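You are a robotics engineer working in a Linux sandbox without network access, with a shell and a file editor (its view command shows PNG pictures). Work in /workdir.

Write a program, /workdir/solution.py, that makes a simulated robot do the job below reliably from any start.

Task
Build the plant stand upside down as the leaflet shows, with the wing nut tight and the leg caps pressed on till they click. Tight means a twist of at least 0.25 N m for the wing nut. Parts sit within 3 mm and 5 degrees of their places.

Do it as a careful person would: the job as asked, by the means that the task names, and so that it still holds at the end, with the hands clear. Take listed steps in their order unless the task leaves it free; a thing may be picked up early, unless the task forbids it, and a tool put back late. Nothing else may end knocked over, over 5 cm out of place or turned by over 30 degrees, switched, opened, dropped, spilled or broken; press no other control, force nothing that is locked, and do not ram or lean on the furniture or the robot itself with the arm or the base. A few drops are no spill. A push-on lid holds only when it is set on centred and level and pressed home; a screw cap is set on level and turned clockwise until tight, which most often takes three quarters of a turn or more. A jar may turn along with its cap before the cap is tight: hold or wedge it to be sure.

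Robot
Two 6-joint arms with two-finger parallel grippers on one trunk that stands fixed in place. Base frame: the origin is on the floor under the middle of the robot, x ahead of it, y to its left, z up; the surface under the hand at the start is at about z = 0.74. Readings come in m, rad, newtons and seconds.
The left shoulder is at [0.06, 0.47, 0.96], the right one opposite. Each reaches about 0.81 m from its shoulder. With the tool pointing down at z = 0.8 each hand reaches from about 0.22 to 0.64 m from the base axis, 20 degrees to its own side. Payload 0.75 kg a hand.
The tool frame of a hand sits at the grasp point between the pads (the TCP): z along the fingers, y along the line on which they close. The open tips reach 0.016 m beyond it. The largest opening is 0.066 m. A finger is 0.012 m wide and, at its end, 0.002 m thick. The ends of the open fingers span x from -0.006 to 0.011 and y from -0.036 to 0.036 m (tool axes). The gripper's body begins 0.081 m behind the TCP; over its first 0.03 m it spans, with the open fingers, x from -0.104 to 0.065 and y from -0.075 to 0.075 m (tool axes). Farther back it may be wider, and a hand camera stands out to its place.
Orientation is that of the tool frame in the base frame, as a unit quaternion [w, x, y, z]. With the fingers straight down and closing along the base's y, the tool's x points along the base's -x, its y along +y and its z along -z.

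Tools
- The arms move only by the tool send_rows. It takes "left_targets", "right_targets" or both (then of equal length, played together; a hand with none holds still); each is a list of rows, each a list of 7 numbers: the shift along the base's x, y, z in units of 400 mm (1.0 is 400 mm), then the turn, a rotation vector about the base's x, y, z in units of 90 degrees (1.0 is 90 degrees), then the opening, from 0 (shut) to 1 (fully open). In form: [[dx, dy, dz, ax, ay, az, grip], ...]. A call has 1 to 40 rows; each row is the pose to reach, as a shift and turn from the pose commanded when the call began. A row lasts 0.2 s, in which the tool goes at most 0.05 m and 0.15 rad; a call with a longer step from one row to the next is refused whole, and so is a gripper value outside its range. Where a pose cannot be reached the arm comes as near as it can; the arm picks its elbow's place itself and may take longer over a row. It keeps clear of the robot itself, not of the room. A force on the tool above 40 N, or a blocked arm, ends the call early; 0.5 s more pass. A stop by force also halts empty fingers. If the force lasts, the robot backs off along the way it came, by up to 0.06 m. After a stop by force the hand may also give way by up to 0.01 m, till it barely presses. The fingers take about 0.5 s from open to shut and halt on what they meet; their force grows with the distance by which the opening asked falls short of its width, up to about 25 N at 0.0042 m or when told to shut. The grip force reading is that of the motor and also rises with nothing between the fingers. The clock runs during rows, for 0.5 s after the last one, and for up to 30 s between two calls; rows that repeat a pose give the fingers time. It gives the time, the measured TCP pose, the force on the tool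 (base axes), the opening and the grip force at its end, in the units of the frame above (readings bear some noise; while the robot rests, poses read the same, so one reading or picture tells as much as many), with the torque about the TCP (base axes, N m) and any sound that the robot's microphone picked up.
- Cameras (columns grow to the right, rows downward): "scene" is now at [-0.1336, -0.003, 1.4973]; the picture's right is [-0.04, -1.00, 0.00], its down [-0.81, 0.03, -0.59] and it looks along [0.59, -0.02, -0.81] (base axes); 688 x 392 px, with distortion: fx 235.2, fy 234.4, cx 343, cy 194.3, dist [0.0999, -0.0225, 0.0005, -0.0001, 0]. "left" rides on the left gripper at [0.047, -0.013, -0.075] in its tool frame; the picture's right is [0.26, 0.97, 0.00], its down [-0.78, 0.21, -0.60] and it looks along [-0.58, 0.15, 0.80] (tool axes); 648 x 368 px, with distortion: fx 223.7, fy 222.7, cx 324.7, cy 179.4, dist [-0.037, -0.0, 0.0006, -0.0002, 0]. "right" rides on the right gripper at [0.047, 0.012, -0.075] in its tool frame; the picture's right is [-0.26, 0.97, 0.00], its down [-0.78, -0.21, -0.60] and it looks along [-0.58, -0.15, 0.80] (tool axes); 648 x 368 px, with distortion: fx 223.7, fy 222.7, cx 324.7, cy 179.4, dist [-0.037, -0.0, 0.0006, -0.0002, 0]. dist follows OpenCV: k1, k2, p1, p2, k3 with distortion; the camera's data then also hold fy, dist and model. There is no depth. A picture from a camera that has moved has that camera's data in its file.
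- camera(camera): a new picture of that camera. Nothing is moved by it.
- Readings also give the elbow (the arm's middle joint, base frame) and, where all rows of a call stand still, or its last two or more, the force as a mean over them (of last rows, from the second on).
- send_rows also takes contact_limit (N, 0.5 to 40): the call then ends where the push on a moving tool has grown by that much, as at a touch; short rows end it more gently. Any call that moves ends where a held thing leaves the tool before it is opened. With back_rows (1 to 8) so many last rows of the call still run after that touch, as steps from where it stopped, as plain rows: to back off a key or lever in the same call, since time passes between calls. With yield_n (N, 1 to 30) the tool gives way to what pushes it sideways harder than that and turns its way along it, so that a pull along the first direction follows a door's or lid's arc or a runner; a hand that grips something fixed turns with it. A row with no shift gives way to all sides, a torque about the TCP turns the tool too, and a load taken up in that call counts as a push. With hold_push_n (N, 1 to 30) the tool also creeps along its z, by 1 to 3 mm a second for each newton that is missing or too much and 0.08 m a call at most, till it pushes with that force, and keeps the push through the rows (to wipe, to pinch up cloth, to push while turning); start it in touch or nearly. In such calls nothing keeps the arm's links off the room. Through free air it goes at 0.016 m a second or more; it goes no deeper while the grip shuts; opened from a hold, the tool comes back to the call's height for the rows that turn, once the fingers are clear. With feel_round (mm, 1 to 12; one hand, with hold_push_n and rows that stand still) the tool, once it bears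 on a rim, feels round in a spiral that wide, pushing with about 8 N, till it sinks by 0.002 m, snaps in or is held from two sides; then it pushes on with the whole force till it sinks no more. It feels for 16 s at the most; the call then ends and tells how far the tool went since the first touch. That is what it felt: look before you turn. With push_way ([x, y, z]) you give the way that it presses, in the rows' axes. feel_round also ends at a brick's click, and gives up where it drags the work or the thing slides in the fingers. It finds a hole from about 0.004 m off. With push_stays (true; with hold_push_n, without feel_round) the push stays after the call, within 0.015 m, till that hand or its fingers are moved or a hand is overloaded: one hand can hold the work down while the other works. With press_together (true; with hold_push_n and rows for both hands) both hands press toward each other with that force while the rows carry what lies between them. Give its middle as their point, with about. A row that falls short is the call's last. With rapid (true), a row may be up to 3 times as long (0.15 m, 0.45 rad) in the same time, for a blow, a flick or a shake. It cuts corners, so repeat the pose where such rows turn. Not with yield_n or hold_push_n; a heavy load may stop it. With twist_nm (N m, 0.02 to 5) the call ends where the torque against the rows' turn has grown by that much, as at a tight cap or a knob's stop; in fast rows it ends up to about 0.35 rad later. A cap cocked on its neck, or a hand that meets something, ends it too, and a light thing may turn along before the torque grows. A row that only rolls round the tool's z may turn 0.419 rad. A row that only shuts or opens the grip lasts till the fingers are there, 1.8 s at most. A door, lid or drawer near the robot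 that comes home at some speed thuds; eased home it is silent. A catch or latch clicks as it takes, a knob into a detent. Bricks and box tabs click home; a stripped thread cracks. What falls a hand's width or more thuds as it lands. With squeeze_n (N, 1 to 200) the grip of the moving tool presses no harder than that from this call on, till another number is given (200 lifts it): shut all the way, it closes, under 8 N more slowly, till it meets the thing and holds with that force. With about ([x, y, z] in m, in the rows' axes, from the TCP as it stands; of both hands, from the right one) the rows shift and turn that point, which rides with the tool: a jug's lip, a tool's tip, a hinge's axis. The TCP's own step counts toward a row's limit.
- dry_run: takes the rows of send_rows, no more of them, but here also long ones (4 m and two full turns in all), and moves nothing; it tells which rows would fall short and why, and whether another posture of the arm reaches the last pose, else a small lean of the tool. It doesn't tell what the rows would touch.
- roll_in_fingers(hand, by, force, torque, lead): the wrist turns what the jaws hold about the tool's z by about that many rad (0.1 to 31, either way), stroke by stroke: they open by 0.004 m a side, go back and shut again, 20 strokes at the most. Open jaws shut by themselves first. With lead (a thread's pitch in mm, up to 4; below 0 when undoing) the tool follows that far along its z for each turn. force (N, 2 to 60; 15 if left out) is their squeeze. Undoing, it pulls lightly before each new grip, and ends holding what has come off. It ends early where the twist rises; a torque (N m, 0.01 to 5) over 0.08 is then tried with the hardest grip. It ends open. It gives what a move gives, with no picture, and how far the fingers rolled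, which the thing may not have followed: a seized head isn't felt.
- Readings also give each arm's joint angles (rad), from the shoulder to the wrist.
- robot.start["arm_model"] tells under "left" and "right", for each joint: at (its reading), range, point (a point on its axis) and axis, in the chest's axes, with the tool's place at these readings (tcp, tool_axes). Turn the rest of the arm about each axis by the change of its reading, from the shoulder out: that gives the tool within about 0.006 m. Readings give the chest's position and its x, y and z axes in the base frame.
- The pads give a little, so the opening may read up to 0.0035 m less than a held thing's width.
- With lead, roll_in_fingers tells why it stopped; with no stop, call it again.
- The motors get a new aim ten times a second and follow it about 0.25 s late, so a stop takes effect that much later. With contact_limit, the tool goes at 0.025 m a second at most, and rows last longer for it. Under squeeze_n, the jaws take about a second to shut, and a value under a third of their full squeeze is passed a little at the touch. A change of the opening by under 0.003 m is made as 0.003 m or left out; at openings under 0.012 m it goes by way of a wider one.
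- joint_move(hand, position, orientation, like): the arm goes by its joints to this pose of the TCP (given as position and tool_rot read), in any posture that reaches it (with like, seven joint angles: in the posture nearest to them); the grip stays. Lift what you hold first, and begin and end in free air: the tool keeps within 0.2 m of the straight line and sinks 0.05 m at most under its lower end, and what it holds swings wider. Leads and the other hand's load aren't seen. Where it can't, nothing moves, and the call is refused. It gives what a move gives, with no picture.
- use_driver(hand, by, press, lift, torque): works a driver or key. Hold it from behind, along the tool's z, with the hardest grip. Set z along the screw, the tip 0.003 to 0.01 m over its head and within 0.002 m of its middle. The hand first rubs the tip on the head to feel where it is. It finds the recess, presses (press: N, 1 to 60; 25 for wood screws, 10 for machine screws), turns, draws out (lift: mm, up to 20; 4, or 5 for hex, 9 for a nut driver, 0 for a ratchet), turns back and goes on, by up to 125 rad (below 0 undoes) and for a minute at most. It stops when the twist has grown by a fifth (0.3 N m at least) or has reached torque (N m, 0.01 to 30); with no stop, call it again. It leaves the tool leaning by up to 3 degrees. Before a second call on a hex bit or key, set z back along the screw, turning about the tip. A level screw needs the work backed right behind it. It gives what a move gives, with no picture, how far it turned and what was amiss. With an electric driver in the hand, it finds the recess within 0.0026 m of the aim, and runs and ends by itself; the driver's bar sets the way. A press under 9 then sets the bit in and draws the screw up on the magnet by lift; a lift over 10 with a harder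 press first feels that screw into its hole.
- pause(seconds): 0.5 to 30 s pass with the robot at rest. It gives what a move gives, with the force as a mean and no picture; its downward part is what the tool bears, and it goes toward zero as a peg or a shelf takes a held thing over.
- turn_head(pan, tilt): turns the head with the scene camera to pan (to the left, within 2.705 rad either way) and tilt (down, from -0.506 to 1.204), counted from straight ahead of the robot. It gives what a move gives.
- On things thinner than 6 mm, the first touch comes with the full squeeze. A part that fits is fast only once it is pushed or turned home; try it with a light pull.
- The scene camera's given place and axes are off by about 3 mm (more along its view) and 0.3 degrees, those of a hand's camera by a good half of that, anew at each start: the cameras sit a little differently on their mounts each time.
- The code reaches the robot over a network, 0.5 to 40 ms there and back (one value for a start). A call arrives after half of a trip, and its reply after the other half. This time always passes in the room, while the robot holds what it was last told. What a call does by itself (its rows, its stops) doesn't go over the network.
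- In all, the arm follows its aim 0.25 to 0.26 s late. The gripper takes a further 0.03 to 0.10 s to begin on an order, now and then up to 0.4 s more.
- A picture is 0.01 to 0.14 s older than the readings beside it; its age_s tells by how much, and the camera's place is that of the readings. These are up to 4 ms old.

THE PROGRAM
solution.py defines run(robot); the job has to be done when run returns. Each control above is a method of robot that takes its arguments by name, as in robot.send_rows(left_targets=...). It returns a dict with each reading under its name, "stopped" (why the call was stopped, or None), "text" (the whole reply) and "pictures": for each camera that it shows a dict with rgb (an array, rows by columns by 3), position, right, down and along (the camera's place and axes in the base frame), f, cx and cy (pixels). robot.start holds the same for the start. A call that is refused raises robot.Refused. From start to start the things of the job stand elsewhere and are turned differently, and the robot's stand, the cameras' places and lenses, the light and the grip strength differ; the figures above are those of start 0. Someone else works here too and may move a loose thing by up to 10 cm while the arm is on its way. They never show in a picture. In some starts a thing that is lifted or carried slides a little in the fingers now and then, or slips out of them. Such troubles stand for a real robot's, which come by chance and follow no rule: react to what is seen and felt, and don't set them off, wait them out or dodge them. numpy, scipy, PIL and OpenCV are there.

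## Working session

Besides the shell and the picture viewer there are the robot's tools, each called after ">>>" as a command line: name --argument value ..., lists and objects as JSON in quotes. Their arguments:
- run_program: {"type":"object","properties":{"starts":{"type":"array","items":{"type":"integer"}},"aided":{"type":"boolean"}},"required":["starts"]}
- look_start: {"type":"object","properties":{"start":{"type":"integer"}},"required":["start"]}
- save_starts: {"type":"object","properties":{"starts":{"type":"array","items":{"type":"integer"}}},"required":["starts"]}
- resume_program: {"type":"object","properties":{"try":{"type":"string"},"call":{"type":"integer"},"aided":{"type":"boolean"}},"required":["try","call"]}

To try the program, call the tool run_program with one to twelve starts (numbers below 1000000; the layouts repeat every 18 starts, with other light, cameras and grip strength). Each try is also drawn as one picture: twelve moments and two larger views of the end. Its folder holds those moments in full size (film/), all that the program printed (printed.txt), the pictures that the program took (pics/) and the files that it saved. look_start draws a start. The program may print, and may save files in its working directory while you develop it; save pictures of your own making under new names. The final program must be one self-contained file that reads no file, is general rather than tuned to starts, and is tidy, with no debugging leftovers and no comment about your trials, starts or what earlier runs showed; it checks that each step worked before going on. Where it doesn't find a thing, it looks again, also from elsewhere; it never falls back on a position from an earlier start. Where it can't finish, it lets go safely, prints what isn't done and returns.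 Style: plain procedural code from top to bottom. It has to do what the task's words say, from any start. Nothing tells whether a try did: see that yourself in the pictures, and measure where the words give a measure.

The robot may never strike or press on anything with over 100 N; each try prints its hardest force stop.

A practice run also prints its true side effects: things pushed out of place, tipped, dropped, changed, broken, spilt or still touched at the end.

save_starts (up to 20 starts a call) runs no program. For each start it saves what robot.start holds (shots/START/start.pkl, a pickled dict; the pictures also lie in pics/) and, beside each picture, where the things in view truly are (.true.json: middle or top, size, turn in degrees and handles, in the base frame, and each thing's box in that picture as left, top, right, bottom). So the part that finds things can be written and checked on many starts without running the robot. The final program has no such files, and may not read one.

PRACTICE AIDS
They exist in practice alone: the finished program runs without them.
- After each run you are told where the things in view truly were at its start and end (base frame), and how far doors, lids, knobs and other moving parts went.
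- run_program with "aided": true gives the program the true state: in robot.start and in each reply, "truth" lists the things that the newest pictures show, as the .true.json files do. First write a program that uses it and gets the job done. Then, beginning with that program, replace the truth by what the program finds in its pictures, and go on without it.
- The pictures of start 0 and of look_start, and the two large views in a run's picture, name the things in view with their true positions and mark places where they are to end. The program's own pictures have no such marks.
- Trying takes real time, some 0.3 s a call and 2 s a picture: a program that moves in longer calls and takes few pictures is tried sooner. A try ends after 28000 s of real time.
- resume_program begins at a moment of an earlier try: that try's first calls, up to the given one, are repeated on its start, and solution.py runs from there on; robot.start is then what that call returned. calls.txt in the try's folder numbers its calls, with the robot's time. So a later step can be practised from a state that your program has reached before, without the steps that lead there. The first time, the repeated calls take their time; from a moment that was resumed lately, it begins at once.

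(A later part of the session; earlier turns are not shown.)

```bash
cd /workdir && ls && wc -l src/*.py && cat build.py && cat src/p1_geometry.py src/p2_models.py
```

```text
X.pkl
build.py
c1.py
c2.py
c3.py
d1.pkl
d2.pkl
e1.py
e2.py
e3.py
e4.py
e5.py
e6.py
exp_common.py
fake.py
fing.pkl
kin.py
lay.py
lib.py
models.py
mont.py
off.py
old
pics
plot.py
runs
shots
solution.py
src
start0
sv.py
t1.py
t10.py
t11.py
t12.py
t13.py
t14.py
t15.py
t16.py
t17.py
t2.py
t3.py
t4.py
t5.py
t6.py
t6b.py
t7.py
t8.py
t9.py
v
vis.py
    28 src/dbg.py
   158 src/p1_geometry.py
   206 src/p2_models.py
   180 src/p3_vision.py
   169 src/p4_motion.py
   128 src/p5_ways.py
   121 src/p6_look.py
   200 src/p7_survey.py
   319 src/p8_handle.py
   455 src/p9_build.py
   110 src/x1.py
    44 src/x2.py
    31 src/x3.py
    31 src/x4.py
   108 src/x5.py
    49 src/x6.py
    36 src/x7.py
     6 src/x8.py
     7 src/xrun.py
  2386 total
import sys,glob
main=sys.argv[1] if len(sys.argv)>1 else None
parts=sorted(glob.glob('/workdir/src/p*.py'))
txt=''.join(open(p).read() for p in parts)
if main=='final':
    txt=''.join(l for l in txt.splitlines(True) if not l.rstrip().endswith('#D'))
else:
    txt+=open('/workdir/src/dbg.py').read()
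    open('/workdir/lib.py','w').write(txt)
    for m in sys.argv[1:]: txt+=open(f'/workdir/src/{m}.py').read()
open('/workdir/solution.py','w').write(txt)
compile(txt,'solution.py','exec')
"""Build the plant stand upside down: four legs, clamp disc, wing nut, four leg caps.

The parts are found by fitting their edges to the pictures. The arms are soft and read
some degrees off, so each is first calibrated on the oak top, and every part is then
steered to its place by the camera of the hand that holds it.
Poses are 4 x 4 matrices; lengths are in metres and angles in radians.
"""
import cv2
import numpy as np
from scipy.spatial.transform import Rotation

HANDS = ("left", "right")
OTHER_HAND = {"left": "right", "right": "left"}
TABLE = 0.74
UP = np.array([0.0, 0.0, 1.0])


# ---------------------------------------------------------------- poses

def rotation(vector):
    return Rotation.from_rotvec(vector).as_matrix()


def rotation_vector(matrix):
    return Rotation.from_matrix(matrix).as_rotvec()


def about(axis, angle):
    """Rotation about x, y or z (0, 1, 2); the angle may be an array."""
    angle = np.asarray(angle, float)
    i, j = (axis + 1) % 3, (axis + 2) % 3
    matrix = np.zeros(angle.shape + (3, 3))
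    matrix[..., axis, axis] = 1
    matrix[..., i, i] = matrix[..., j, j] = np.cos(angle)
    matrix[..., j, i] = np.sin(angle)
    matrix[..., i, j] = -np.sin(angle)
    return matrix


def frame(matrix, position):
    matrix, position = np.asarray(matrix, float), np.asarray(position, float)
    pose = np.zeros(np.broadcast_shapes(matrix.shape[:-2], position.shape[:-1]) + (4, 4))
    pose[..., :3, :3], pose[..., :3, 3], pose[..., 3, 3] = matrix, position, 1
    return pose


def upright(x, y, z, yaw=0.0):
    return frame(about(2, yaw), (x, y, z))


def inverse(pose):
    return np.linalg.inv(pose)


def apply(pose, points):
    return points @ np.swapaxes(pose[..., :3, :3], -1, -2) + pose[..., None, :3, 3]


def shifted(pose, shift):
    return frame(pose[..., :3, :3], pose[..., :3, 3] + shift)


def nudged(pose, step):
    """The pose after a shift and a turn (six numbers) in its own axes."""
    return pose @ frame(rotation(step[3:]), step[:3])


def difference(pose, other):
    """The shift and turn, in the pose's own axes, that lead to the other pose."""
    change = inverse(pose) @ other
    return np.r_[change[:3, 3], rotation_vector(change[:3, :3])]


def yaw_of(pose):
    return np.arctan2(pose[1, 0] - pose[0, 1], pose[0, 0] + pose[1, 1])


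def tilt_of(pose):
    return np.arccos(np.clip(pose[2, 2], -1, 1))


def levelled(pose, height):
    return upright(pose[0, 3], pose[1, 3], height, yaw_of(pose))


def place_of(pose, point):
    return (pose[..., :3, :3] @ np.asarray(point, float)[..., None])[..., 0] + pose[..., :3, 3]


def turned(pose, yaw, point):
    """The pose after a turn about the vertical through one of its points."""
    pivot = place_of(pose, point)
    return shifted(upright(0, 0, 0, yaw) @ shifted(pose, -pivot), pivot)


def apart(pose, other):
    return np.linalg.norm(pose[:2, 3] - other[:2, 3])


def wrapped(angle, period=2 * np.pi):
    return (angle + period / 2) % period - period / 2


def pointing_down(yaw, pitch=0.0):
    """Tool axes with the fingers down, then pitched so that they point toward the yaw."""
    return about(2, yaw) @ about(1, -np.asarray(pitch)) @ np.diag([-1.0, 1.0, -1.0])


# ---------------------------------------------------------------- arm kinematics

SHOULDER = {"left": np.array([0.06, 0.47, 0.96]), "right": np.array([0.06, -0.47, 0.96])}
JOINT_SIGNS = {"left": np.array([-1, 1, 1, -1, 1, -1]), "right": np.ones(6)}
UPPER_ARM, ELBOW_BEND = np.hypot(0.3, 0.05955), np.arctan2(0.05955, 0.3)
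FOREARM, HAND_LENGTH = 0.3, 0.1997
JOINT_LOW = np.array([-2.2, -1.2, 0.55, -2.6, 0.2, -2.98])
JOINT_HIGH = np.array([2.2, 1.19, 2.9, 2.6, 2.15, 2.98])


def forward(hand, joints):
    """Tool pose for joint angles (last axis)."""
    q = np.moveaxis(joints, -1, 0)
    waist = about(2, q[0])
    fore = waist @ about(1, q[1] + q[2])
    axes = fore @ about(2, q[3]) @ about(1, q[4]) @ about(2, q[5])
    wrist = SHOULDER[hand] + UPPER_ARM * (waist @ about(1, q[1] + ELBOW_BEND))[..., 2] + FOREARM * fore[..., 2]
    return frame(axes, wrist + HAND_LENGTH * axes[..., 2])


def wrist_of(pose):
    return pose[..., :3, 3] - HAND_LENGTH * pose[..., :3, 2]


def backward(hand, pose):
    """Joint angles for a tool pose, elbow up; a pose too far away gives the stretched arm."""
    wrist = wrist_of(pose) - SHOULDER[hand]
    span = np.clip(np.linalg.norm(wrist, axis=-1), 0.05, UPPER_ARM + FOREARM - 1e-3)
    waist = np.arctan2(wrist[..., 1], wrist[..., 0])
    slope = np.arctan2(np.hypot(wrist[..., 0], wrist[..., 1]), wrist[..., 2])
    upper = slope - np.arccos((UPPER_ARM ** 2 + span ** 2 - FOREARM ** 2) / (2 * UPPER_ARM * span))
    fore = slope + np.arccos((FOREARM ** 2 + span ** 2 - UPPER_ARM ** 2) / (2 * FOREARM * span))
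    rest = np.swapaxes(about(2, waist) @ about(1, fore), -1, -2) @ pose[..., :3, :3]
    return np.stack([waist, upper - ELBOW_BEND, fore - upper + ELBOW_BEND,
                     np.arctan2(rest[..., 1, 2], rest[..., 0, 2]),
                     np.arccos(np.clip(rest[..., 2, 2], -1, 1)),
                     np.arctan2(rest[..., 2, 1], -rest[..., 2, 0])], -1)


def reachable(arm, poses, spare=0.0):
    """Whether the joints can take these tool poses with some radians to spare."""
    readings = backward(arm["hand"], poses) - arm["offsets"]
    return np.all((readings > JOINT_LOW + spare) & (readings < JOINT_HIGH - spare), axis=-1)


def varied(joints):
    """The joint angles, followed by six copies with one joint turned by 0.1 mrad."""
    return joints[..., None, :] + np.vstack([np.zeros(6), 1e-4 * np.eye(6)])


# ---------------------------------------------------------------- shapes of the parts
# A model has edge points, convex solids that hide edges, and boxes to keep clear of.
# An edge point is a row of: place (3), direction (3), radius, outward way of a bevel (3).

TOP_HALF, TOP_THICK, POST_AT, POST_HEIGHT = 0.118, 0.02, 0.097, 0.12
PIN_HEIGHT, STUD_HEIGHT, PLATE_THICK = 0.012, 0.028, 0.002
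HUB_HEIGHT, CAP_HEIGHT = 0.0157, 0.0207


def straight_edge(start, end, spacing, outward=(0, 0, 0), bevel=0.0):
    start, end, outward = np.array(start, float), np.array(end, float), np.array(outward, float)
    length = np.linalg.norm(end - start)
    count = max(1, round(length / spacing))
    places = start + (np.arange(count)[:, None] + 0.5) / count * (end - start) - bevel * outward
    rest = np.r_[(end - start) / length, bevel, outward / max(1, np.linalg.norm(outward))]
    return np.c_[places, np.tile(rest, (count, 1))]


def round_edge(x, y, z, radius, count):
    angle = (np.arange(count) + 0.5) * 2 * np.pi / count
    return np.c_[x + radius * np.cos(angle), y + radius * np.sin(angle), np.full(count, z),
                 -np.sin(angle), np.cos(angle), np.zeros((count, 5))]


def rod_outline(x, y, low, high, radius, spacing, high_radius=None):
    side = straight_edge((x, y, low), (x, y, high), spacing)
    side[:, 6] = np.interp(side[:, 2], (low, high), (radius, high_radius or radius))
    return np.vstack([side, side * [1, 1, 1, 1, 1, 1, -1, 1, 1, 1]])


def block_edges(half, low, high, spacing, bevel, low_spacing):
    edges = []
    for turn in about(2, np.arange(4) * np.pi / 2):
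        inner = half - bevel
        edges += [straight_edge(turn @ (half, -inner, high), turn @ (half, inner, high), spacing, turn @ (1, 0, 1), bevel),
                  straight_edge(turn @ (half, -inner, low), turn @ (half, inner, low), low_spacing, turn @ (1, 0, -1), bevel),
                  straight_edge(turn @ (half, half, low + bevel), turn @ (half, half, high - bevel), spacing, turn @ (1, 1, 0), bevel)]
    return edges


def prism(outline, low, high):
    """Planes (normal, distance) of an upright prism over a convex, anticlockwise outline."""
    outline = np.array(outline, float)
    side = np.roll(outline, -1, 0) - outline
    normal = side[:, ::-1] * [1, -1] / np.linalg.norm(side, axis=1)[:, None]
    return np.vstack([np.c_[normal, np.zeros(len(side)), (normal * outline).sum(1)], [0, 0, 1, high], [0, 0, -1, -low]])


def box_solid(box):
    x0, x1, y0, y1, low, high = box
    return prism([(x0, y0), (x1, y0), (x1, y1), (x0, y1)], low, high)


def round_solid(radius, low, high):
    return prism(round_edge(0, 0, 0, radius, 20)[:, :2], low, high)


def centred_box(half_x, half_y, low, high):
    return -half_x, half_x, -half_y, half_y, low, high


def box_points(box, spacing):
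    """Points on the faces of a box."""
    axes = [np.linspace(a, b, 1 + int(np.ceil((b - a) / spacing))) for a, b in zip(box[::2], box[1::2])]
    grid = np.stack(np.meshgrid(*axes), -1).reshape(-1, 3)
    return grid[((grid == box[::2]) | (grid == box[1::2])).any(1)]


def make_model(edges, solids, boxes, period=0.0, middle=(0, 0, 0)):
    """The period is the turn about z after which the part looks the same."""
    points = np.vstack([box_points(box, 0.02) for box in boxes]) if boxes else None
    return dict(edges=np.vstack(edges), solids=solids, boxes=boxes, points=points, period=period, middle=np.array(middle, float))


def top_model():
    """Origin in the middle of the upper face."""
    slab = centred_box(TOP_HALF, TOP_HALF, -TOP_THICK, 0)
    edges = block_edges(TOP_HALF, -TOP_THICK, 0, 0.005, 0.002, 0.01)
    edges += [rod_outline(0, 0, 0.002, 0.026, 0.0049, 0.003), round_edge(0, 0, 0.0003, 0.011, 20),
              round_edge(0, 0, STUD_HEIGHT, 0.004, 10)]
    boxes = [slab, centred_box(0.005, 0.005, 0, STUD_HEIGHT)]
    for turn in about(2, np.arange(4) * np.pi / 2):
        for side in (-0.021, 0.021):
            x, y, _ = turn @ (POST_AT, side, 0)
            edges += [rod_outline(x, y, 0.001, 0.009, 0.0024, 0.002), round_edge(x, y, 0, 0.0024, 4)]
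            boxes.append((x - 0.003, x + 0.003, y - 0.003, y + 0.003, 0, PIN_HEIGHT))
    return make_model(edges, [box_solid(slab), round_solid(0.0049, 0, STUD_HEIGHT)], boxes, np.pi / 2)


def leg_model():
    """Origin under the middle of the post, rails along x and y."""
    half, end, rail, plate, cut, spacing, fine = 0.008, 0.088, 0.015, 0.082, 0.066, 0.0037, 0.0001
    edges = []
    for k, turn in enumerate(about(2, np.arange(4) * np.pi / 2)):
        edges += [straight_edge(turn @ (half, -0.007, POST_HEIGHT), turn @ (half, 0.007, POST_HEIGHT), 0.0028, turn @ (1, 0, 1), 0.001),
                  straight_edge(turn @ (half, half, 0.001 if k == 2 else 0.02), turn @ (half, half, 0.118), spacing, turn @ (1, 1, 0), 0.001)]
    wing = np.vstack([straight_edge((-half, -half, 0), (end, -half, 0), spacing, (0, -1, -1), fine),
                      straight_edge((0.011, -half, rail), (end, -half, rail), spacing, (0, -1, 1), fine),
                      straight_edge((0.012, half, rail), (end, half, rail), spacing, (0, 1, 1), fine),
                      straight_edge((end, -half, rail), (end, half, rail), spacing, (1, 0, 1), fine),
                      straight_edge((end, -half, 0), (end, half, 0), spacing, (1, 0, -1), fine),
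                      straight_edge((end, -half, 0), (end, -half, rail), spacing, (1, -1, 0), fine),
                      straight_edge((end, half, 0), (end, half, rail), spacing, (1, 1, 0), fine),
                      straight_edge((plate, 0.011, PLATE_THICK), (plate, cut, PLATE_THICK), spacing),
                      round_edge(0.076, 0, rail, 0.0028, 8)])
    edges += [wing, wing[:, [1, 0, 2, 4, 3, 5, 6, 8, 7, 9]],
              straight_edge((plate, cut, PLATE_THICK), (cut, plate, PLATE_THICK), spacing)]
    bars = [centred_box(half, half, 0, POST_HEIGHT), (-half, end, -half, half, 0, rail), (-half, half, -half, end, 0, rail)]
    sheet = prism([(0, 0), (plate, 0), (plate, cut), (cut, plate), (0, plate)], 0, PLATE_THICK)
    boxes = bars + [(0, plate, 0, cut, 0, PLATE_THICK), (0, cut, cut, plate, 0, PLATE_THICK)]
    return make_model(edges, [box_solid(bar) for bar in bars] + [sheet], boxes, 2 * np.pi, (0.036, 0.036, 0.005))


def disc_model():
    rim, thick, hub = 0.048, 0.003, 0.0145
    edges = [round_edge(0, 0, thick, rim, 72), round_edge(0, 0, 0, rim, 36), round_edge(0, 0, HUB_HEIGHT, hub, 28),
             round_edge(0, 0, thick, hub, 20), rod_outline(0, 0, thick, HUB_HEIGHT, hub, 0.003),
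             round_edge(0, 0, HUB_HEIGHT, 0.0055, 16)]
    boxes = [centred_box(0.046, 0.026, 0, thick), centred_box(0.026, 0.046, 0, thick), centred_box(0.013, 0.013, 0, HUB_HEIGHT)]
    return make_model(edges, [round_solid(rim, 0, thick), round_solid(hub, 0, HUB_HEIGHT)], boxes)


def nut_model():
    """Wings along x."""
    foot, head, height, half = 0.0104, 0.0086, 0.012, 0.002
    edges = [round_edge(0, 0, height, head, 24), round_edge(0, 0, height, 0.005, 16), round_edge(0, 0, 0, foot, 20),
             rod_outline(0, 0, 0, height, foot, 0.002, head)]
    solids = [round_solid(head, 0, height), round_solid(foot - 0.0007, 0, 0.004)]
    wing = [(0.0112, 0.001), (0.0213, 0.0112), (0.0255, 0.0165), (0.0238, 0.023), (0.0205, 0.0246), (0.0143, 0.0235), (0.008, 0.012)]
    for side in (1, -1):
        for (x0, z0), (x1, z1) in zip(wing, wing[1:]):
            edges += [straight_edge((side * x0, y, z0), (side * x1, y, z1), 0.0022) for y in (-half, half)]
        solids.append(prism(wing, -half, half)[:, [0, 2, 1, 3]] * [side, 1, 1, 1])
    boxes = [centred_box(0.01, 0.01, 0, height), centred_box(0.0255, half, 0.008, 0.0246)]
    return make_model(edges, solids, boxes, np.pi, (0, 0, 0.01))


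def cap_model():
    box = centred_box(0.0115, 0.0115, 0, CAP_HEIGHT)
    return make_model(block_edges(0.0115, 0, CAP_HEIGHT, 0.002, 0.0002, 0.002), [box_solid(box)], [box], np.pi / 2, (0, 0, CAP_HEIGHT / 2))


def box_corners(box):
    return np.stack(np.meshgrid(box[:2], box[2:4], box[4:]), -1).reshape(-1, 3)


def placed_model(model, pose):
    """The model of a part in the frame of the stand."""
    axes, edges = pose[:3, :3].T, model["edges"]
    edges = np.c_[apply(pose, edges[:, :3]), edges[:, 3:6] @ axes, edges[:, 6], edges[:, 7:] @ axes]
    solids = [np.c_[planes[:, :3] @ axes, planes[:, 3] + planes[:, :3] @ axes @ pose[:3, 3]] for planes in model["solids"]]
    corners = [apply(pose, box_corners(box)) for box in model["boxes"]]
    return dict(model, edges=edges, solids=solids, boxes=[tuple(np.c_[box.min(0), box.max(0)].ravel()) for box in corners])


def joined_model(model, part):
    return dict(model, edges=np.vstack([model["edges"], part["edges"]]), solids=model["solids"] + part["solids"],
                boxes=model["boxes"] + part["boxes"])


def lying(kind, axis, angle):
    """The pose of a part tipped about its x or y, with its lowest point at height zero."""
    axes = about(axis, angle)
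    return frame(axes, -UP * (MODELS[kind]["edges"][:, :3] @ axes[2]).min() * (angle != 0))


MODELS = dict(top=top_model(), leg=leg_model(), disc=disc_model(), nut=nut_model(), cap=cap_model())
RESTS = dict(top=[np.eye(4)], leg=[np.eye(4)] + [lying("leg", axis, angle) for axis in (0, 1) for angle in (-0.2, 0.2)],
             disc=[np.eye(4), lying("disc", 0, 0.2)], nut=[np.eye(4), lying("nut", 0, 1.9)], cap=[np.eye(4)])
SEATS = [upright(0, 0, 0, k * np.pi / 2) @ upright(-POST_AT, -POST_AT, 0) for k in range(4)]


# ---------------------------------------------------------------- shape of the gripper, in the tool frame

TIP = np.array([0.004, 0.0, 0.016])
CAMERA_MOUNT = {"left": frame(rotation([-0.5436, -0.4175, 1.2641]), (0.047, -0.0124, -0.0757)),
                "right": frame(rotation([-0.4472, -0.5823, 1.7594]), (0.047, 0.0126, -0.0758))}
FULL_OPENING = 0.066
FINGER_BLADE = np.array([(0.0092, 0, 0.016), (-0.0012, 0, 0.016), (0.0215, 0.0267, -0.0456), (-0.0276, 0.0069, -0.0669),
                         (-0.0276, 0.0272, -0.0669), (0.0201, 0.004, -0.0493)])
FINGER_KNUCKLE = np.array([(0.0201 + 0.0078 * np.cos(a), y, -0.0493 + 0.0078 * np.sin(a))
                           for a in np.radians(np.arange(0, 360, 30)) for y in (0.004, 0.0262)]
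                          + [(-0.0276, 0.0069, -0.0669), (0.013, 0.0272, -0.0779)])
BODY_POINTS = np.vstack([box_points((-0.05, 0.065, -0.075, 0.075, -0.13, -0.081), 0.025),
                         box_points((-0.104, -0.06, -0.03, 0.03, -0.13, -0.081), 0.025),
                         box_points((-0.035, 0.035, -0.035, 0.035, -0.23, -0.16), 0.035)])


def both_fingers(points, opening):
    one = np.array(points) + (0, opening / 2, 0)
    return one, one * (1, -1, 1)


def finger_model(opening):
    corners = [(0.0185, 0.02, -0.0302), (0.0092, 0, 0.016), (-0.0012, 0, 0.0159), (-0.0206, 0.0051, -0.04)]
    edges = [straight_edge(a, b, 0.002) for finger in both_fingers(corners, opening) for a, b in zip(finger, finger[1:])]
    return make_model(edges, [], [])


def gripper_points(opening):
    end = np.array([(-0.002, 0, 0.016), (-0.002, 0.002, 0.016), (0.01, 0, 0.016), (0.01, 0.002, 0.016)])
    root = np.array([(-0.028, 0.007, -0.06), (-0.028, 0.03, -0.06), (0.028, 0.004, -0.06), (0.028, 0.03, -0.06)])
    finger = np.vstack([end + share * (root - end) for share in np.linspace(0, 1, 8)])
    return np.vstack(both_fingers(finger, opening) + (BODY_POINTS,))
```

```bash
cd /workdir && cat src/p3_vision.py src/p4_motion.py
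```

```text
# ---------------------------------------------------------------- fitting models to pictures

def make_view(picture, pose=None):
    """A picture with its lens, the camera's pose, and the pixels that show nothing of use."""
    if pose is None:
        axes = np.array([picture["right"], picture["down"], picture["along"]]).T
        pose = frame(Rotation.from_matrix(axes).as_matrix(), picture["position"])
    rgb = np.asarray(picture["rgb"])
    return dict(image=cv2.GaussianBlur(rgb.astype(np.float32), (0, 0), 0.6), pose=pose,
                focal=np.array([picture["f"], picture["fy"]]), centre=np.array([picture["cx"], picture["cy"]]),
                dist=np.array(picture["dist"], float), blind=np.zeros(rgb.shape[:2], bool))


def project(view, points):
    depth = np.maximum(points[..., 2], 1e-3)
    x, y = points[..., 0] / depth, points[..., 1] / depth
    k1, k2, p1, p2 = view["dist"][:4]
    r2 = np.minimum(x * x + y * y, 3.5)
    gain = 1 + k1 * r2 + k2 * r2 * r2
    bent = np.stack([x * gain + 2 * p1 * x * y + p2 * (r2 + 2 * x * x), y * gain + p1 * (r2 + 2 * y * y) + 2 * p2 * x * y], -1)
    return bent * view["focal"] + view["centre"]


def sample(image, pixels):
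    flat = pixels.reshape(-1, 2).astype(np.float32)
    padded = np.vstack([flat, np.zeros((-len(flat) % 512, 2), np.float32)]).reshape(-1, 512, 2)
    values = cv2.remap(image, padded, None, cv2.INTER_LINEAR, borderMode=cv2.BORDER_REPLICATE)
    return values.reshape((-1,) + image.shape[2:])[:len(flat)].reshape(pixels.shape[:-1] + image.shape[2:])


def outline_mask(view, point_sets):
    """The pixels inside the convex outline of any of these sets of points (camera frame)."""
    mask = np.zeros(view["blind"].shape, np.uint8)
    for points in point_sets:
        corners = np.clip(project(view, points) * 8, -16000, 16000).astype(np.int32)
        cv2.fillConvexPoly(mask, cv2.convexHull(corners), 1, shift=3)
    return mask


def finger_mask(view, mount, opening):
    pieces = both_fingers(FINGER_BLADE, opening) + both_fingers(FINGER_KNUCKLE, opening)
    mask = outline_mask(view, [apply(inverse(mount), piece) for piece in pieces])
    return cv2.dilate(mask, np.ones((7, 7), np.uint8)) > 0


def edge_places(edges, eye):
    """Where the edges appear from the eye: rods and bevels show their outline."""
    side = np.cross(edges[:, 3:6], eye - edges[:, :3])
    side /= np.linalg.norm(side, axis=1)[:, None] + 1e-12
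    outward = edges[:, 7:]
    across = (side * outward).sum(1)
    way = np.where((np.abs(across) < 0.707)[:, None], outward, side * np.sign(across)[:, None])
    return edges[:, :3] + np.where(outward.any(1)[:, None], way, side) * edges[:, 6:7]


def hidden(points, eye, solids, shrink=0.0006):
    covered = np.zeros(len(points), bool)
    for planes in solids:
        rate = (eye - points) @ planes[:, :3].T
        rate[np.abs(rate) < 1e-12] = 1e-12
        meet = (planes[:, 3] - shrink - points @ planes[:, :3].T) / rate
        covered |= np.maximum(np.where(rate < 0, meet, 0).max(1), 0) < np.minimum(np.where(rate > 0, meet, 1).min(1), 1)
    return covered


def in_sight(view, points, others):
    """Which points (camera frame) are in the picture and behind neither a finger nor another thing."""
    pixels = project(view, points)
    height, width = view["blind"].shape
    seen = (points[:, 2] > 0.02) & np.all((pixels > 2) & (pixels < (width - 3, height - 3)), axis=1)
    seen[seen] = ~view["blind"][pixels[seen, 1].astype(int), pixels[seen, 0].astype(int)]
    for solids, pose in others:
        back = inverse(pose)
        seen[seen] = ~hidden(apply(back, points[seen]), back[:3, 3], solids, -0.001)
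    return seen


def visible_edges(view, model, pose, others=()):
    """Model points, pixels and picture normals of the edges in sight; poses are in the camera frame."""
    eye = inverse(pose)[:3, 3]
    points = edge_places(model["edges"], eye)
    seen = in_sight(view, apply(pose, points), others)
    seen[seen] = ~hidden(points[seen], eye, model["solids"])
    points, ways = points[seen], model["edges"][seen, 3:6]
    placed = apply(pose, points)
    pixels = project(view, placed)
    along = project(view, apply(pose, points + 1e-4 * ways)) - pixels
    length = np.linalg.norm(along, axis=1)
    keep = length > 0.25e-4 * view["focal"][0] / placed[:, 2]
    return points[keep], pixels[keep], along[keep][:, ::-1] * [-1, 1] / length[keep, None]


def nearest_edges(view, pixels, normals, spread):
    """Offset and strength of the likeliest edge along each normal."""
    reach = 2 * int(2 * spread + 1) + 2
    steps = np.arange(-reach, reach + 1) * 0.5
    sideways = np.array([-1.0, 0.0, 1.0])[:, None] * (normals[:, None, None, ::-1] * [1, -1])
    colours = sample(view["image"], pixels[:, None, None] + steps[:, None, None] * normals[:, None, None] + sideways).mean(2)
    change = colours[:, 2:] - colours[:, :-2]
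    grey = change.mean(2)
    strength = np.sqrt(grey ** 2 + 3 * ((change - grey[..., None]) ** 2).sum(2)) / (colours.mean((1, 2))[:, None] * 0.5 + 20)
    before, here, after = strength[:, :-2], strength[:, 1:-1], strength[:, 2:]
    peak = (here > before) & (here >= after) & (here > 0.04)
    offset = np.where(peak, steps[2:-2] + 0.25 * (before - after) / np.minimum(before - 2 * here + after, -1e-9), 0)
    strength = np.where(peak, here, 0)
    best = np.arange(len(pixels)), (np.minimum(strength, 0.6) * np.exp(-0.5 * (offset / spread) ** 2)).argmax(1)
    return offset[best], strength[best]


def edge_slopes(view, pose, points, normals):
    """How each edge moves in the picture with a nudge of the pose."""
    placed = apply(pose, points)
    pixels = project(view, placed)
    shift = np.stack([((project(view, placed + 1e-5 * pose[:3, k]) - pixels) * normals).sum(1) / 1e-5 for k in range(3)], 1)
    return np.c_[shift, np.cross(points, shift)]


def trust(*spreads):
    return np.diag(1 / np.array(spreads, float) ** 2)


def refine(view, model, pose, prior, others=(), spreads=(6, 4, 2.5, 1.5, 1, 1), expected=None):
    """Pull a model's pose (camera frame) onto the edges; the prior holds it to the expected pose."""
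    expected = pose if expected is None else expected
    for spread in spreads:
        points, pixels, normals = visible_edges(view, model, pose, others)
        if len(points) < 8:
            return dict(pose=expected, count=0, share=0.0, weight=np.zeros((6, 6)))
        offset, strength = nearest_edges(view, pixels, normals, spread)
        slopes = edge_slopes(view, pose, points, normals)
        pull, step = prior @ difference(expected, pose), np.zeros(6)
        for width in (2 * spread, spread, 0.6 * spread, 0.6 * spread):
            weights = np.minimum(strength / 0.2, 1) / (1 + ((offset - slopes @ step) / width) ** 2) ** 2 / max(0.5, spread / 4) ** 2
            weight = slopes.T @ (slopes * weights[:, None])
            step = np.linalg.solve(weight + prior, slopes.T @ (weights * offset) - pull)
        pose = nudged(pose, step)
    met = (np.abs(offset - slopes @ step) < 1) & (strength > 0.06)
    return dict(pose=pose, count=int(met.sum()), share=met.mean(), weight=weight)


def edge_maps(view, blur):
    """Blurred edge strength of the picture, one map for each of eight directions."""
    if blur not in view:
        grey = view["image"].mean(2)
        layers = np.dstack([grey, (view["image"] - grey[..., None]) * 1.73])
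        dx, dy = cv2.Sobel(layers, cv2.CV_32F, 1, 0) / 8, cv2.Sobel(layers, cv2.CV_32F, 0, 1) / 8
        xx, xy, yy = (dx * dx).sum(2), (dx * dy).sum(2), (dy * dy).sum(2)
        angle = 0.5 * np.arctan2(2 * xy, xx - yy)
        strength = np.clip((np.sqrt(xx + yy) / (cv2.GaussianBlur(grey, (0, 0), 2) * 0.5 + 20) - 0.03) / 0.2, 0, 1)
        strength[view["blind"]] = 0
        maps = [blur * cv2.GaussianBlur((strength * np.cos(angle - k * np.pi / 8) ** 8).astype(np.float32), (0, 0), blur) for k in range(8)]
        maps = np.array([layer - 0.7 * cv2.GaussianBlur(layer, (0, 0), 3 * blur + 3) for layer in maps])
        maps[:, view["blind"]] = maps[:, [0, -1]] = maps[:, :, [0, -1]] = 0
        view[blur] = maps
    return view[blur]


def sweep(view, model, pose, span, yaws, blur=2):
    """Slide and turn a model over the table round a pose; gives the poses that meet most edges, best first."""
    maps, back = edge_maps(view, blur), inverse(view["pose"])
    step = 1.3 * blur * np.linalg.norm(pose[:3, 3] - view["pose"][:3, 3]) / view["focal"][0]
    line = np.arange(-np.ceil(span / step), np.ceil(span / step) + 1) * step
    shifts = np.stack(np.meshgrid(line, line, [0]), -1).reshape(-1, 3)
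    edges, found = model["edges"][::max(1, len(model["edges"]) // 200)], []
    for yaw in yaws:
        trial = turned(pose, yaw, model["middle"])
        seen = back @ trial
        eye = inverse(seen)[:3, 3]
        points = edge_places(edges, eye)
        free = ~hidden(points, eye, model["solids"])
        placed = apply(seen, points[free])
        along = project(view, apply(seen, points[free] + 1e-4 * edges[free, 3:6])) - project(view, placed)
        direction = np.round(np.arctan2(along[:, 0], -along[:, 1]) / (np.pi / 8)).astype(int) % 8
        pixels = np.rint(project(view, placed + (shifts @ back[:3, :3].T)[:, None]))
        pixels = np.clip(pixels, 0, (maps.shape[2] - 1, maps.shape[1] - 1)).astype(int)
        scores = maps[direction, pixels[..., 1], pixels[..., 0]].mean(1)
        found.append((scores.max(), shifted(trial, shifts[scores.argmax()])))
    return [trial for _, trial in sorted(found, key=lambda entry: -entry[0])]


# ---------------------------------------------------------------- moving an arm
# "offsets" turn the joint readings into true angles. Gravity and friction leave each joint
# short of its aim, so the aim leads by as much; "bias" is what experience adds to that for
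# either way of turning. "burden" is a mass at a place in the tool frame, below zero for a push.

LINK_MASSES = (0.53, 0.54, 0.21)
FRICTION = np.array([2.6, 11.3, 6.0, 1.9, 3.4, 3.0]) * 1e-3
LOAD_FRICTION = np.array([0.0, 1.8, 0.4, 0.6, 0.3, 0.0]) * 1e-3
SOFTNESS = np.array([23.0, 5.3, 3.1, 17.7, 8.1, 84.0]) * 1e-3
SHOULDER_STRENGTH = 8.3
NO_BURDEN = (0.0, np.zeros(3))


class Setback(Exception):
    """A step did not work and has to be taken up afresh."""


def take_readings(job, reply):
    """The joint angles are coarse, so they are touched up to agree with the tool's position."""
    for hand in HANDS:
        joints = np.delete(reply[hand + "_joint angles"], 2) * JOINT_SIGNS[hand]
        places = forward(hand, varied(joints))[:, :3, 3]
        slopes = (places[1:] - places[0]) / 1e-4
        touch_up = slopes @ np.linalg.solve(slopes.T @ slopes + 0.05 * np.eye(3), reply[hand + "_position"] - places[0])
        job[hand].update(joints=joints + np.clip(touch_up, -0.0015, 0.0015), opening=reply[hand + "_opening"],
                         twist=abs(reply[hand + "_wrist_torque"][2]))
        job[hand].update(force=np.array(reply.get(hand + "_mean force", reply[hand + "_ft_force"])), torque=np.array(reply[hand + "_wrist_torque"]), raw=joints)  #D
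    job["heard"] += "".join(line for line in reply["text"].splitlines() if line.startswith("heard"))
    job["calls"] = job.get("calls", -1) + 1  #D
    for line in reply["text"].split("\n"):  #D
        if not line.startswith(("time", "left_", "right_", "left joints", "right joints", "chest", "head", "stops so far")): note("TEXT", line)  #D


def true_joints(arm):
    return arm["joints"] + arm["offsets"]


def tool_pose(arm):
    return forward(arm["hand"], true_joints(arm))


def gravity_torque(hand, joints, burden):
    joints = varied(joints)
    poses = forward(hand, joints)
    moment = (LINK_MASSES[0] * UPPER_ARM * np.cos(joints[..., 1] + ELBOW_BEND) + LINK_MASSES[1] * wrist_of(poses)[..., 2]
              + LINK_MASSES[2] * poses[..., 2, 3] + burden[0] * place_of(poses, burden[1])[..., 2])
    return 9.81 * (moment[..., :1] - moment[..., 1:]) / 1e-4


def overloaded(hand, joints, burden):
    """Whether the shoulder is too weak to rise in this posture; it can still hold and sink."""
    return gravity_torque(hand, joints, burden)[..., 1] > SHOULDER_STRENGTH


def aim_for(arm, joints, sides):
    """The aim that brings the joints to these true angles from the given sides, or rests them there."""
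    torque = gravity_torque(arm["hand"], joints, arm["burden"])
    down, up = arm["bias"]
    aim = (joints - arm["offsets"] - SOFTNESS * torque + (up + down) / 2
           + sides * (FRICTION + LOAD_FRICTION * np.abs(torque) + (up - down) / 2))
    return np.clip(aim, JOINT_LOW - 0.02, JOINT_HIGH + 0.025)


def take_charge(job, arm):
    """Command the arm to stay where it is, so that its aim is known."""
    aim, hand = aim_for(arm, true_joints(arm), 0), arm["hand"]
    pose = forward(hand, aim)
    try:
        take_readings(job, job["robot"].joint_move(
            hand=hand, position=pose[:3, 3].tolist(), like=np.insert(aim * JOINT_SIGNS[hand], 2, 0).tolist(),
            orientation=np.roll(Rotation.from_matrix(pose[:3, :3]).as_quat(), 1).tolist()))
        arm["aim"] = aim
    except job["robot"].Refused as refusal:
        note("REFUSED", refusal)  #D
        arm["aim"] = arm["joints"]


def send_aims(job, arm, aims, pace=0.025):
    """Run the arm through these joint aims, at most pace metres a row."""
    hand, track = arm["hand"], [arm["aim"]]
    for aim in aims:
        step = difference(*forward(hand, np.array([track[-1], aim])))
        count = int(1 + max(np.linalg.norm(step[:3]) / pace, np.linalg.norm(step[3:]) / 0.12, np.abs(aim - track[-1]).max() / 0.14))
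        track += list(np.linspace(track[-1], aim, count + 1)[1:])
    for first in range(1, len(track), 40):
        part = np.array(track[first:first + 40])
        origin, poses = forward(hand, arm["aim"]), forward(hand, part)
        rows = np.c_[(poses[:, :3, 3] - origin[:3, 3]) / 0.4, rotation_vector(poses[:, :3, :3] @ origin[:3, :3].T) / (np.pi / 2),
                     np.full(len(part), arm["grip"])]
        reply = job["robot"].send_rows(**{hand + "_targets": rows.tolist()})
        take_readings(job, reply)
        arm["aim"] = part[-1]
        if reply["stopped"]:
            if arm["opening"] < 0.004:
                arm["burden"] = NO_BURDEN
            take_charge(job, arm)
            raise Setback("the %s arm was stopped: %s" % (hand, reply["stopped"]))


def follow(job, arm, track, pace=0.025, free=True):
    """Move through these true joint angles and rest there. A joint that starts or turns back
    first takes up its slack. A move through free air improves the bias."""
    last, sides, aims = true_joints(arm), np.zeros(6), []
    for joints in track:
        ways = np.where(np.abs(joints - last) > 4e-4, np.sign(joints - last), sides)
        if not aims or np.any(ways[1:3] != sides[1:3]):
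            aims.append(aim_for(arm, last, ways))
        aims.append(aim_for(arm, joints, ways))
        last, sides = joints, ways
    send_aims(job, arm, aims + aims[-1:] * 2 + [aim_for(arm, last, 0)], pace)
    short = last - true_joints(arm)
    if free and np.abs(short).max() > 0.05:
        note("short", short)  #D
        take_charge(job, arm)
        raise Setback("the %s arm fell short of its goal" % arm["hand"])
    if free:
        arm["bias"] = np.clip(arm["bias"] + 0.5 * np.clip(short, -0.008, 0.008) * [sides < 0, sides > 0], -0.015, 0.015)
    LAGS.append((arm["hand"], arm["burden"][0], free, len(track), sides, short))  #D


def glide(job, arm, goal, pace=0.02, free=True):
    """Move the tool in a straight line."""
    start = tool_pose(arm)
    step = difference(start, goal)
    count = int(1 + max(np.linalg.norm(step[:3]) / 0.012, np.linalg.norm(step[3:]) / 0.1))
    track = backward(arm["hand"], np.array([nudged(start, step * share) for share in np.linspace(0, 1, count + 1)[1:]]))
    if np.abs(np.diff(np.vstack([true_joints(arm), track]), axis=0)).max() > 1:
        raise Setback("the %s wrist would have to turn over" % arm["hand"])
    follow(job, arm, np.clip(track, JOINT_LOW + arm["offsets"], JOINT_HIGH + arm["offsets"]), pace, free)


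def steer(job, arm, goal, focus, height_spread=0.0006, tilt_spread=0.008, free=True):
    """One small move that brings the focus (tool frame) to its goal with as few joints as will do."""
    hand, joints = arm["hand"], true_joints(arm)
    poses = forward(hand, varied(joints))
    errors = np.c_[place_of(goal, focus) - place_of(poses, focus), rotation_vector(goal[:3, :3] @ np.swapaxes(poses[:, :3, :3], 1, 2))]
    errors /= (0.0002, 0.0002, height_spread, tilt_spread, tilt_spread, 0.003)
    slopes = (errors[0] - errors[1:]).T / 1e-4
    spreads = np.array([0.02, 0.012, 0.03, 0.02, 0.04, 0.08])
    while True:
        step = np.linalg.solve(slopes.T @ slopes + trust(*spreads), slopes.T @ errors[0])
        worth = np.abs(step) / 0.0008
        worth[(arm["joints"] + step < JOINT_LOW - 0.01) & (step < 0)] = 0
        if step[1] < 0 and overloaded(hand, joints, arm["burden"]):
            worth[1] = 0
        worth[spreads < 1e-6] = 1
        if worth.min() >= 1:
            break
        spreads[worth.argmin()] = 1e-7
    follow(job, arm, [joints + step], 0.02, free)


def settle(job, arm, goal, focus=TIP, within=0.001, free=True):
    """Close in on a pose by the joint readings."""
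    for _ in range(4):
        pose = tool_pose(arm)
        error, turn = place_of(goal, focus) - place_of(pose, focus), rotation_vector(goal[:3, :3] @ pose[:3, :3].T)
        if np.linalg.norm(error * (1, 1, 0.4)) < within and np.linalg.norm(turn * (1, 1, 5)) < 30 * within:
            break
        steer(job, arm, goal, focus, free=free)


def set_opening(job, arm, opening):
    grip = min(1.0, opening / FULL_OPENING)
    if grip != arm["grip"]:
        arm["grip"] = grip
        send_aims(job, arm, [arm["aim"]] * 4)
```

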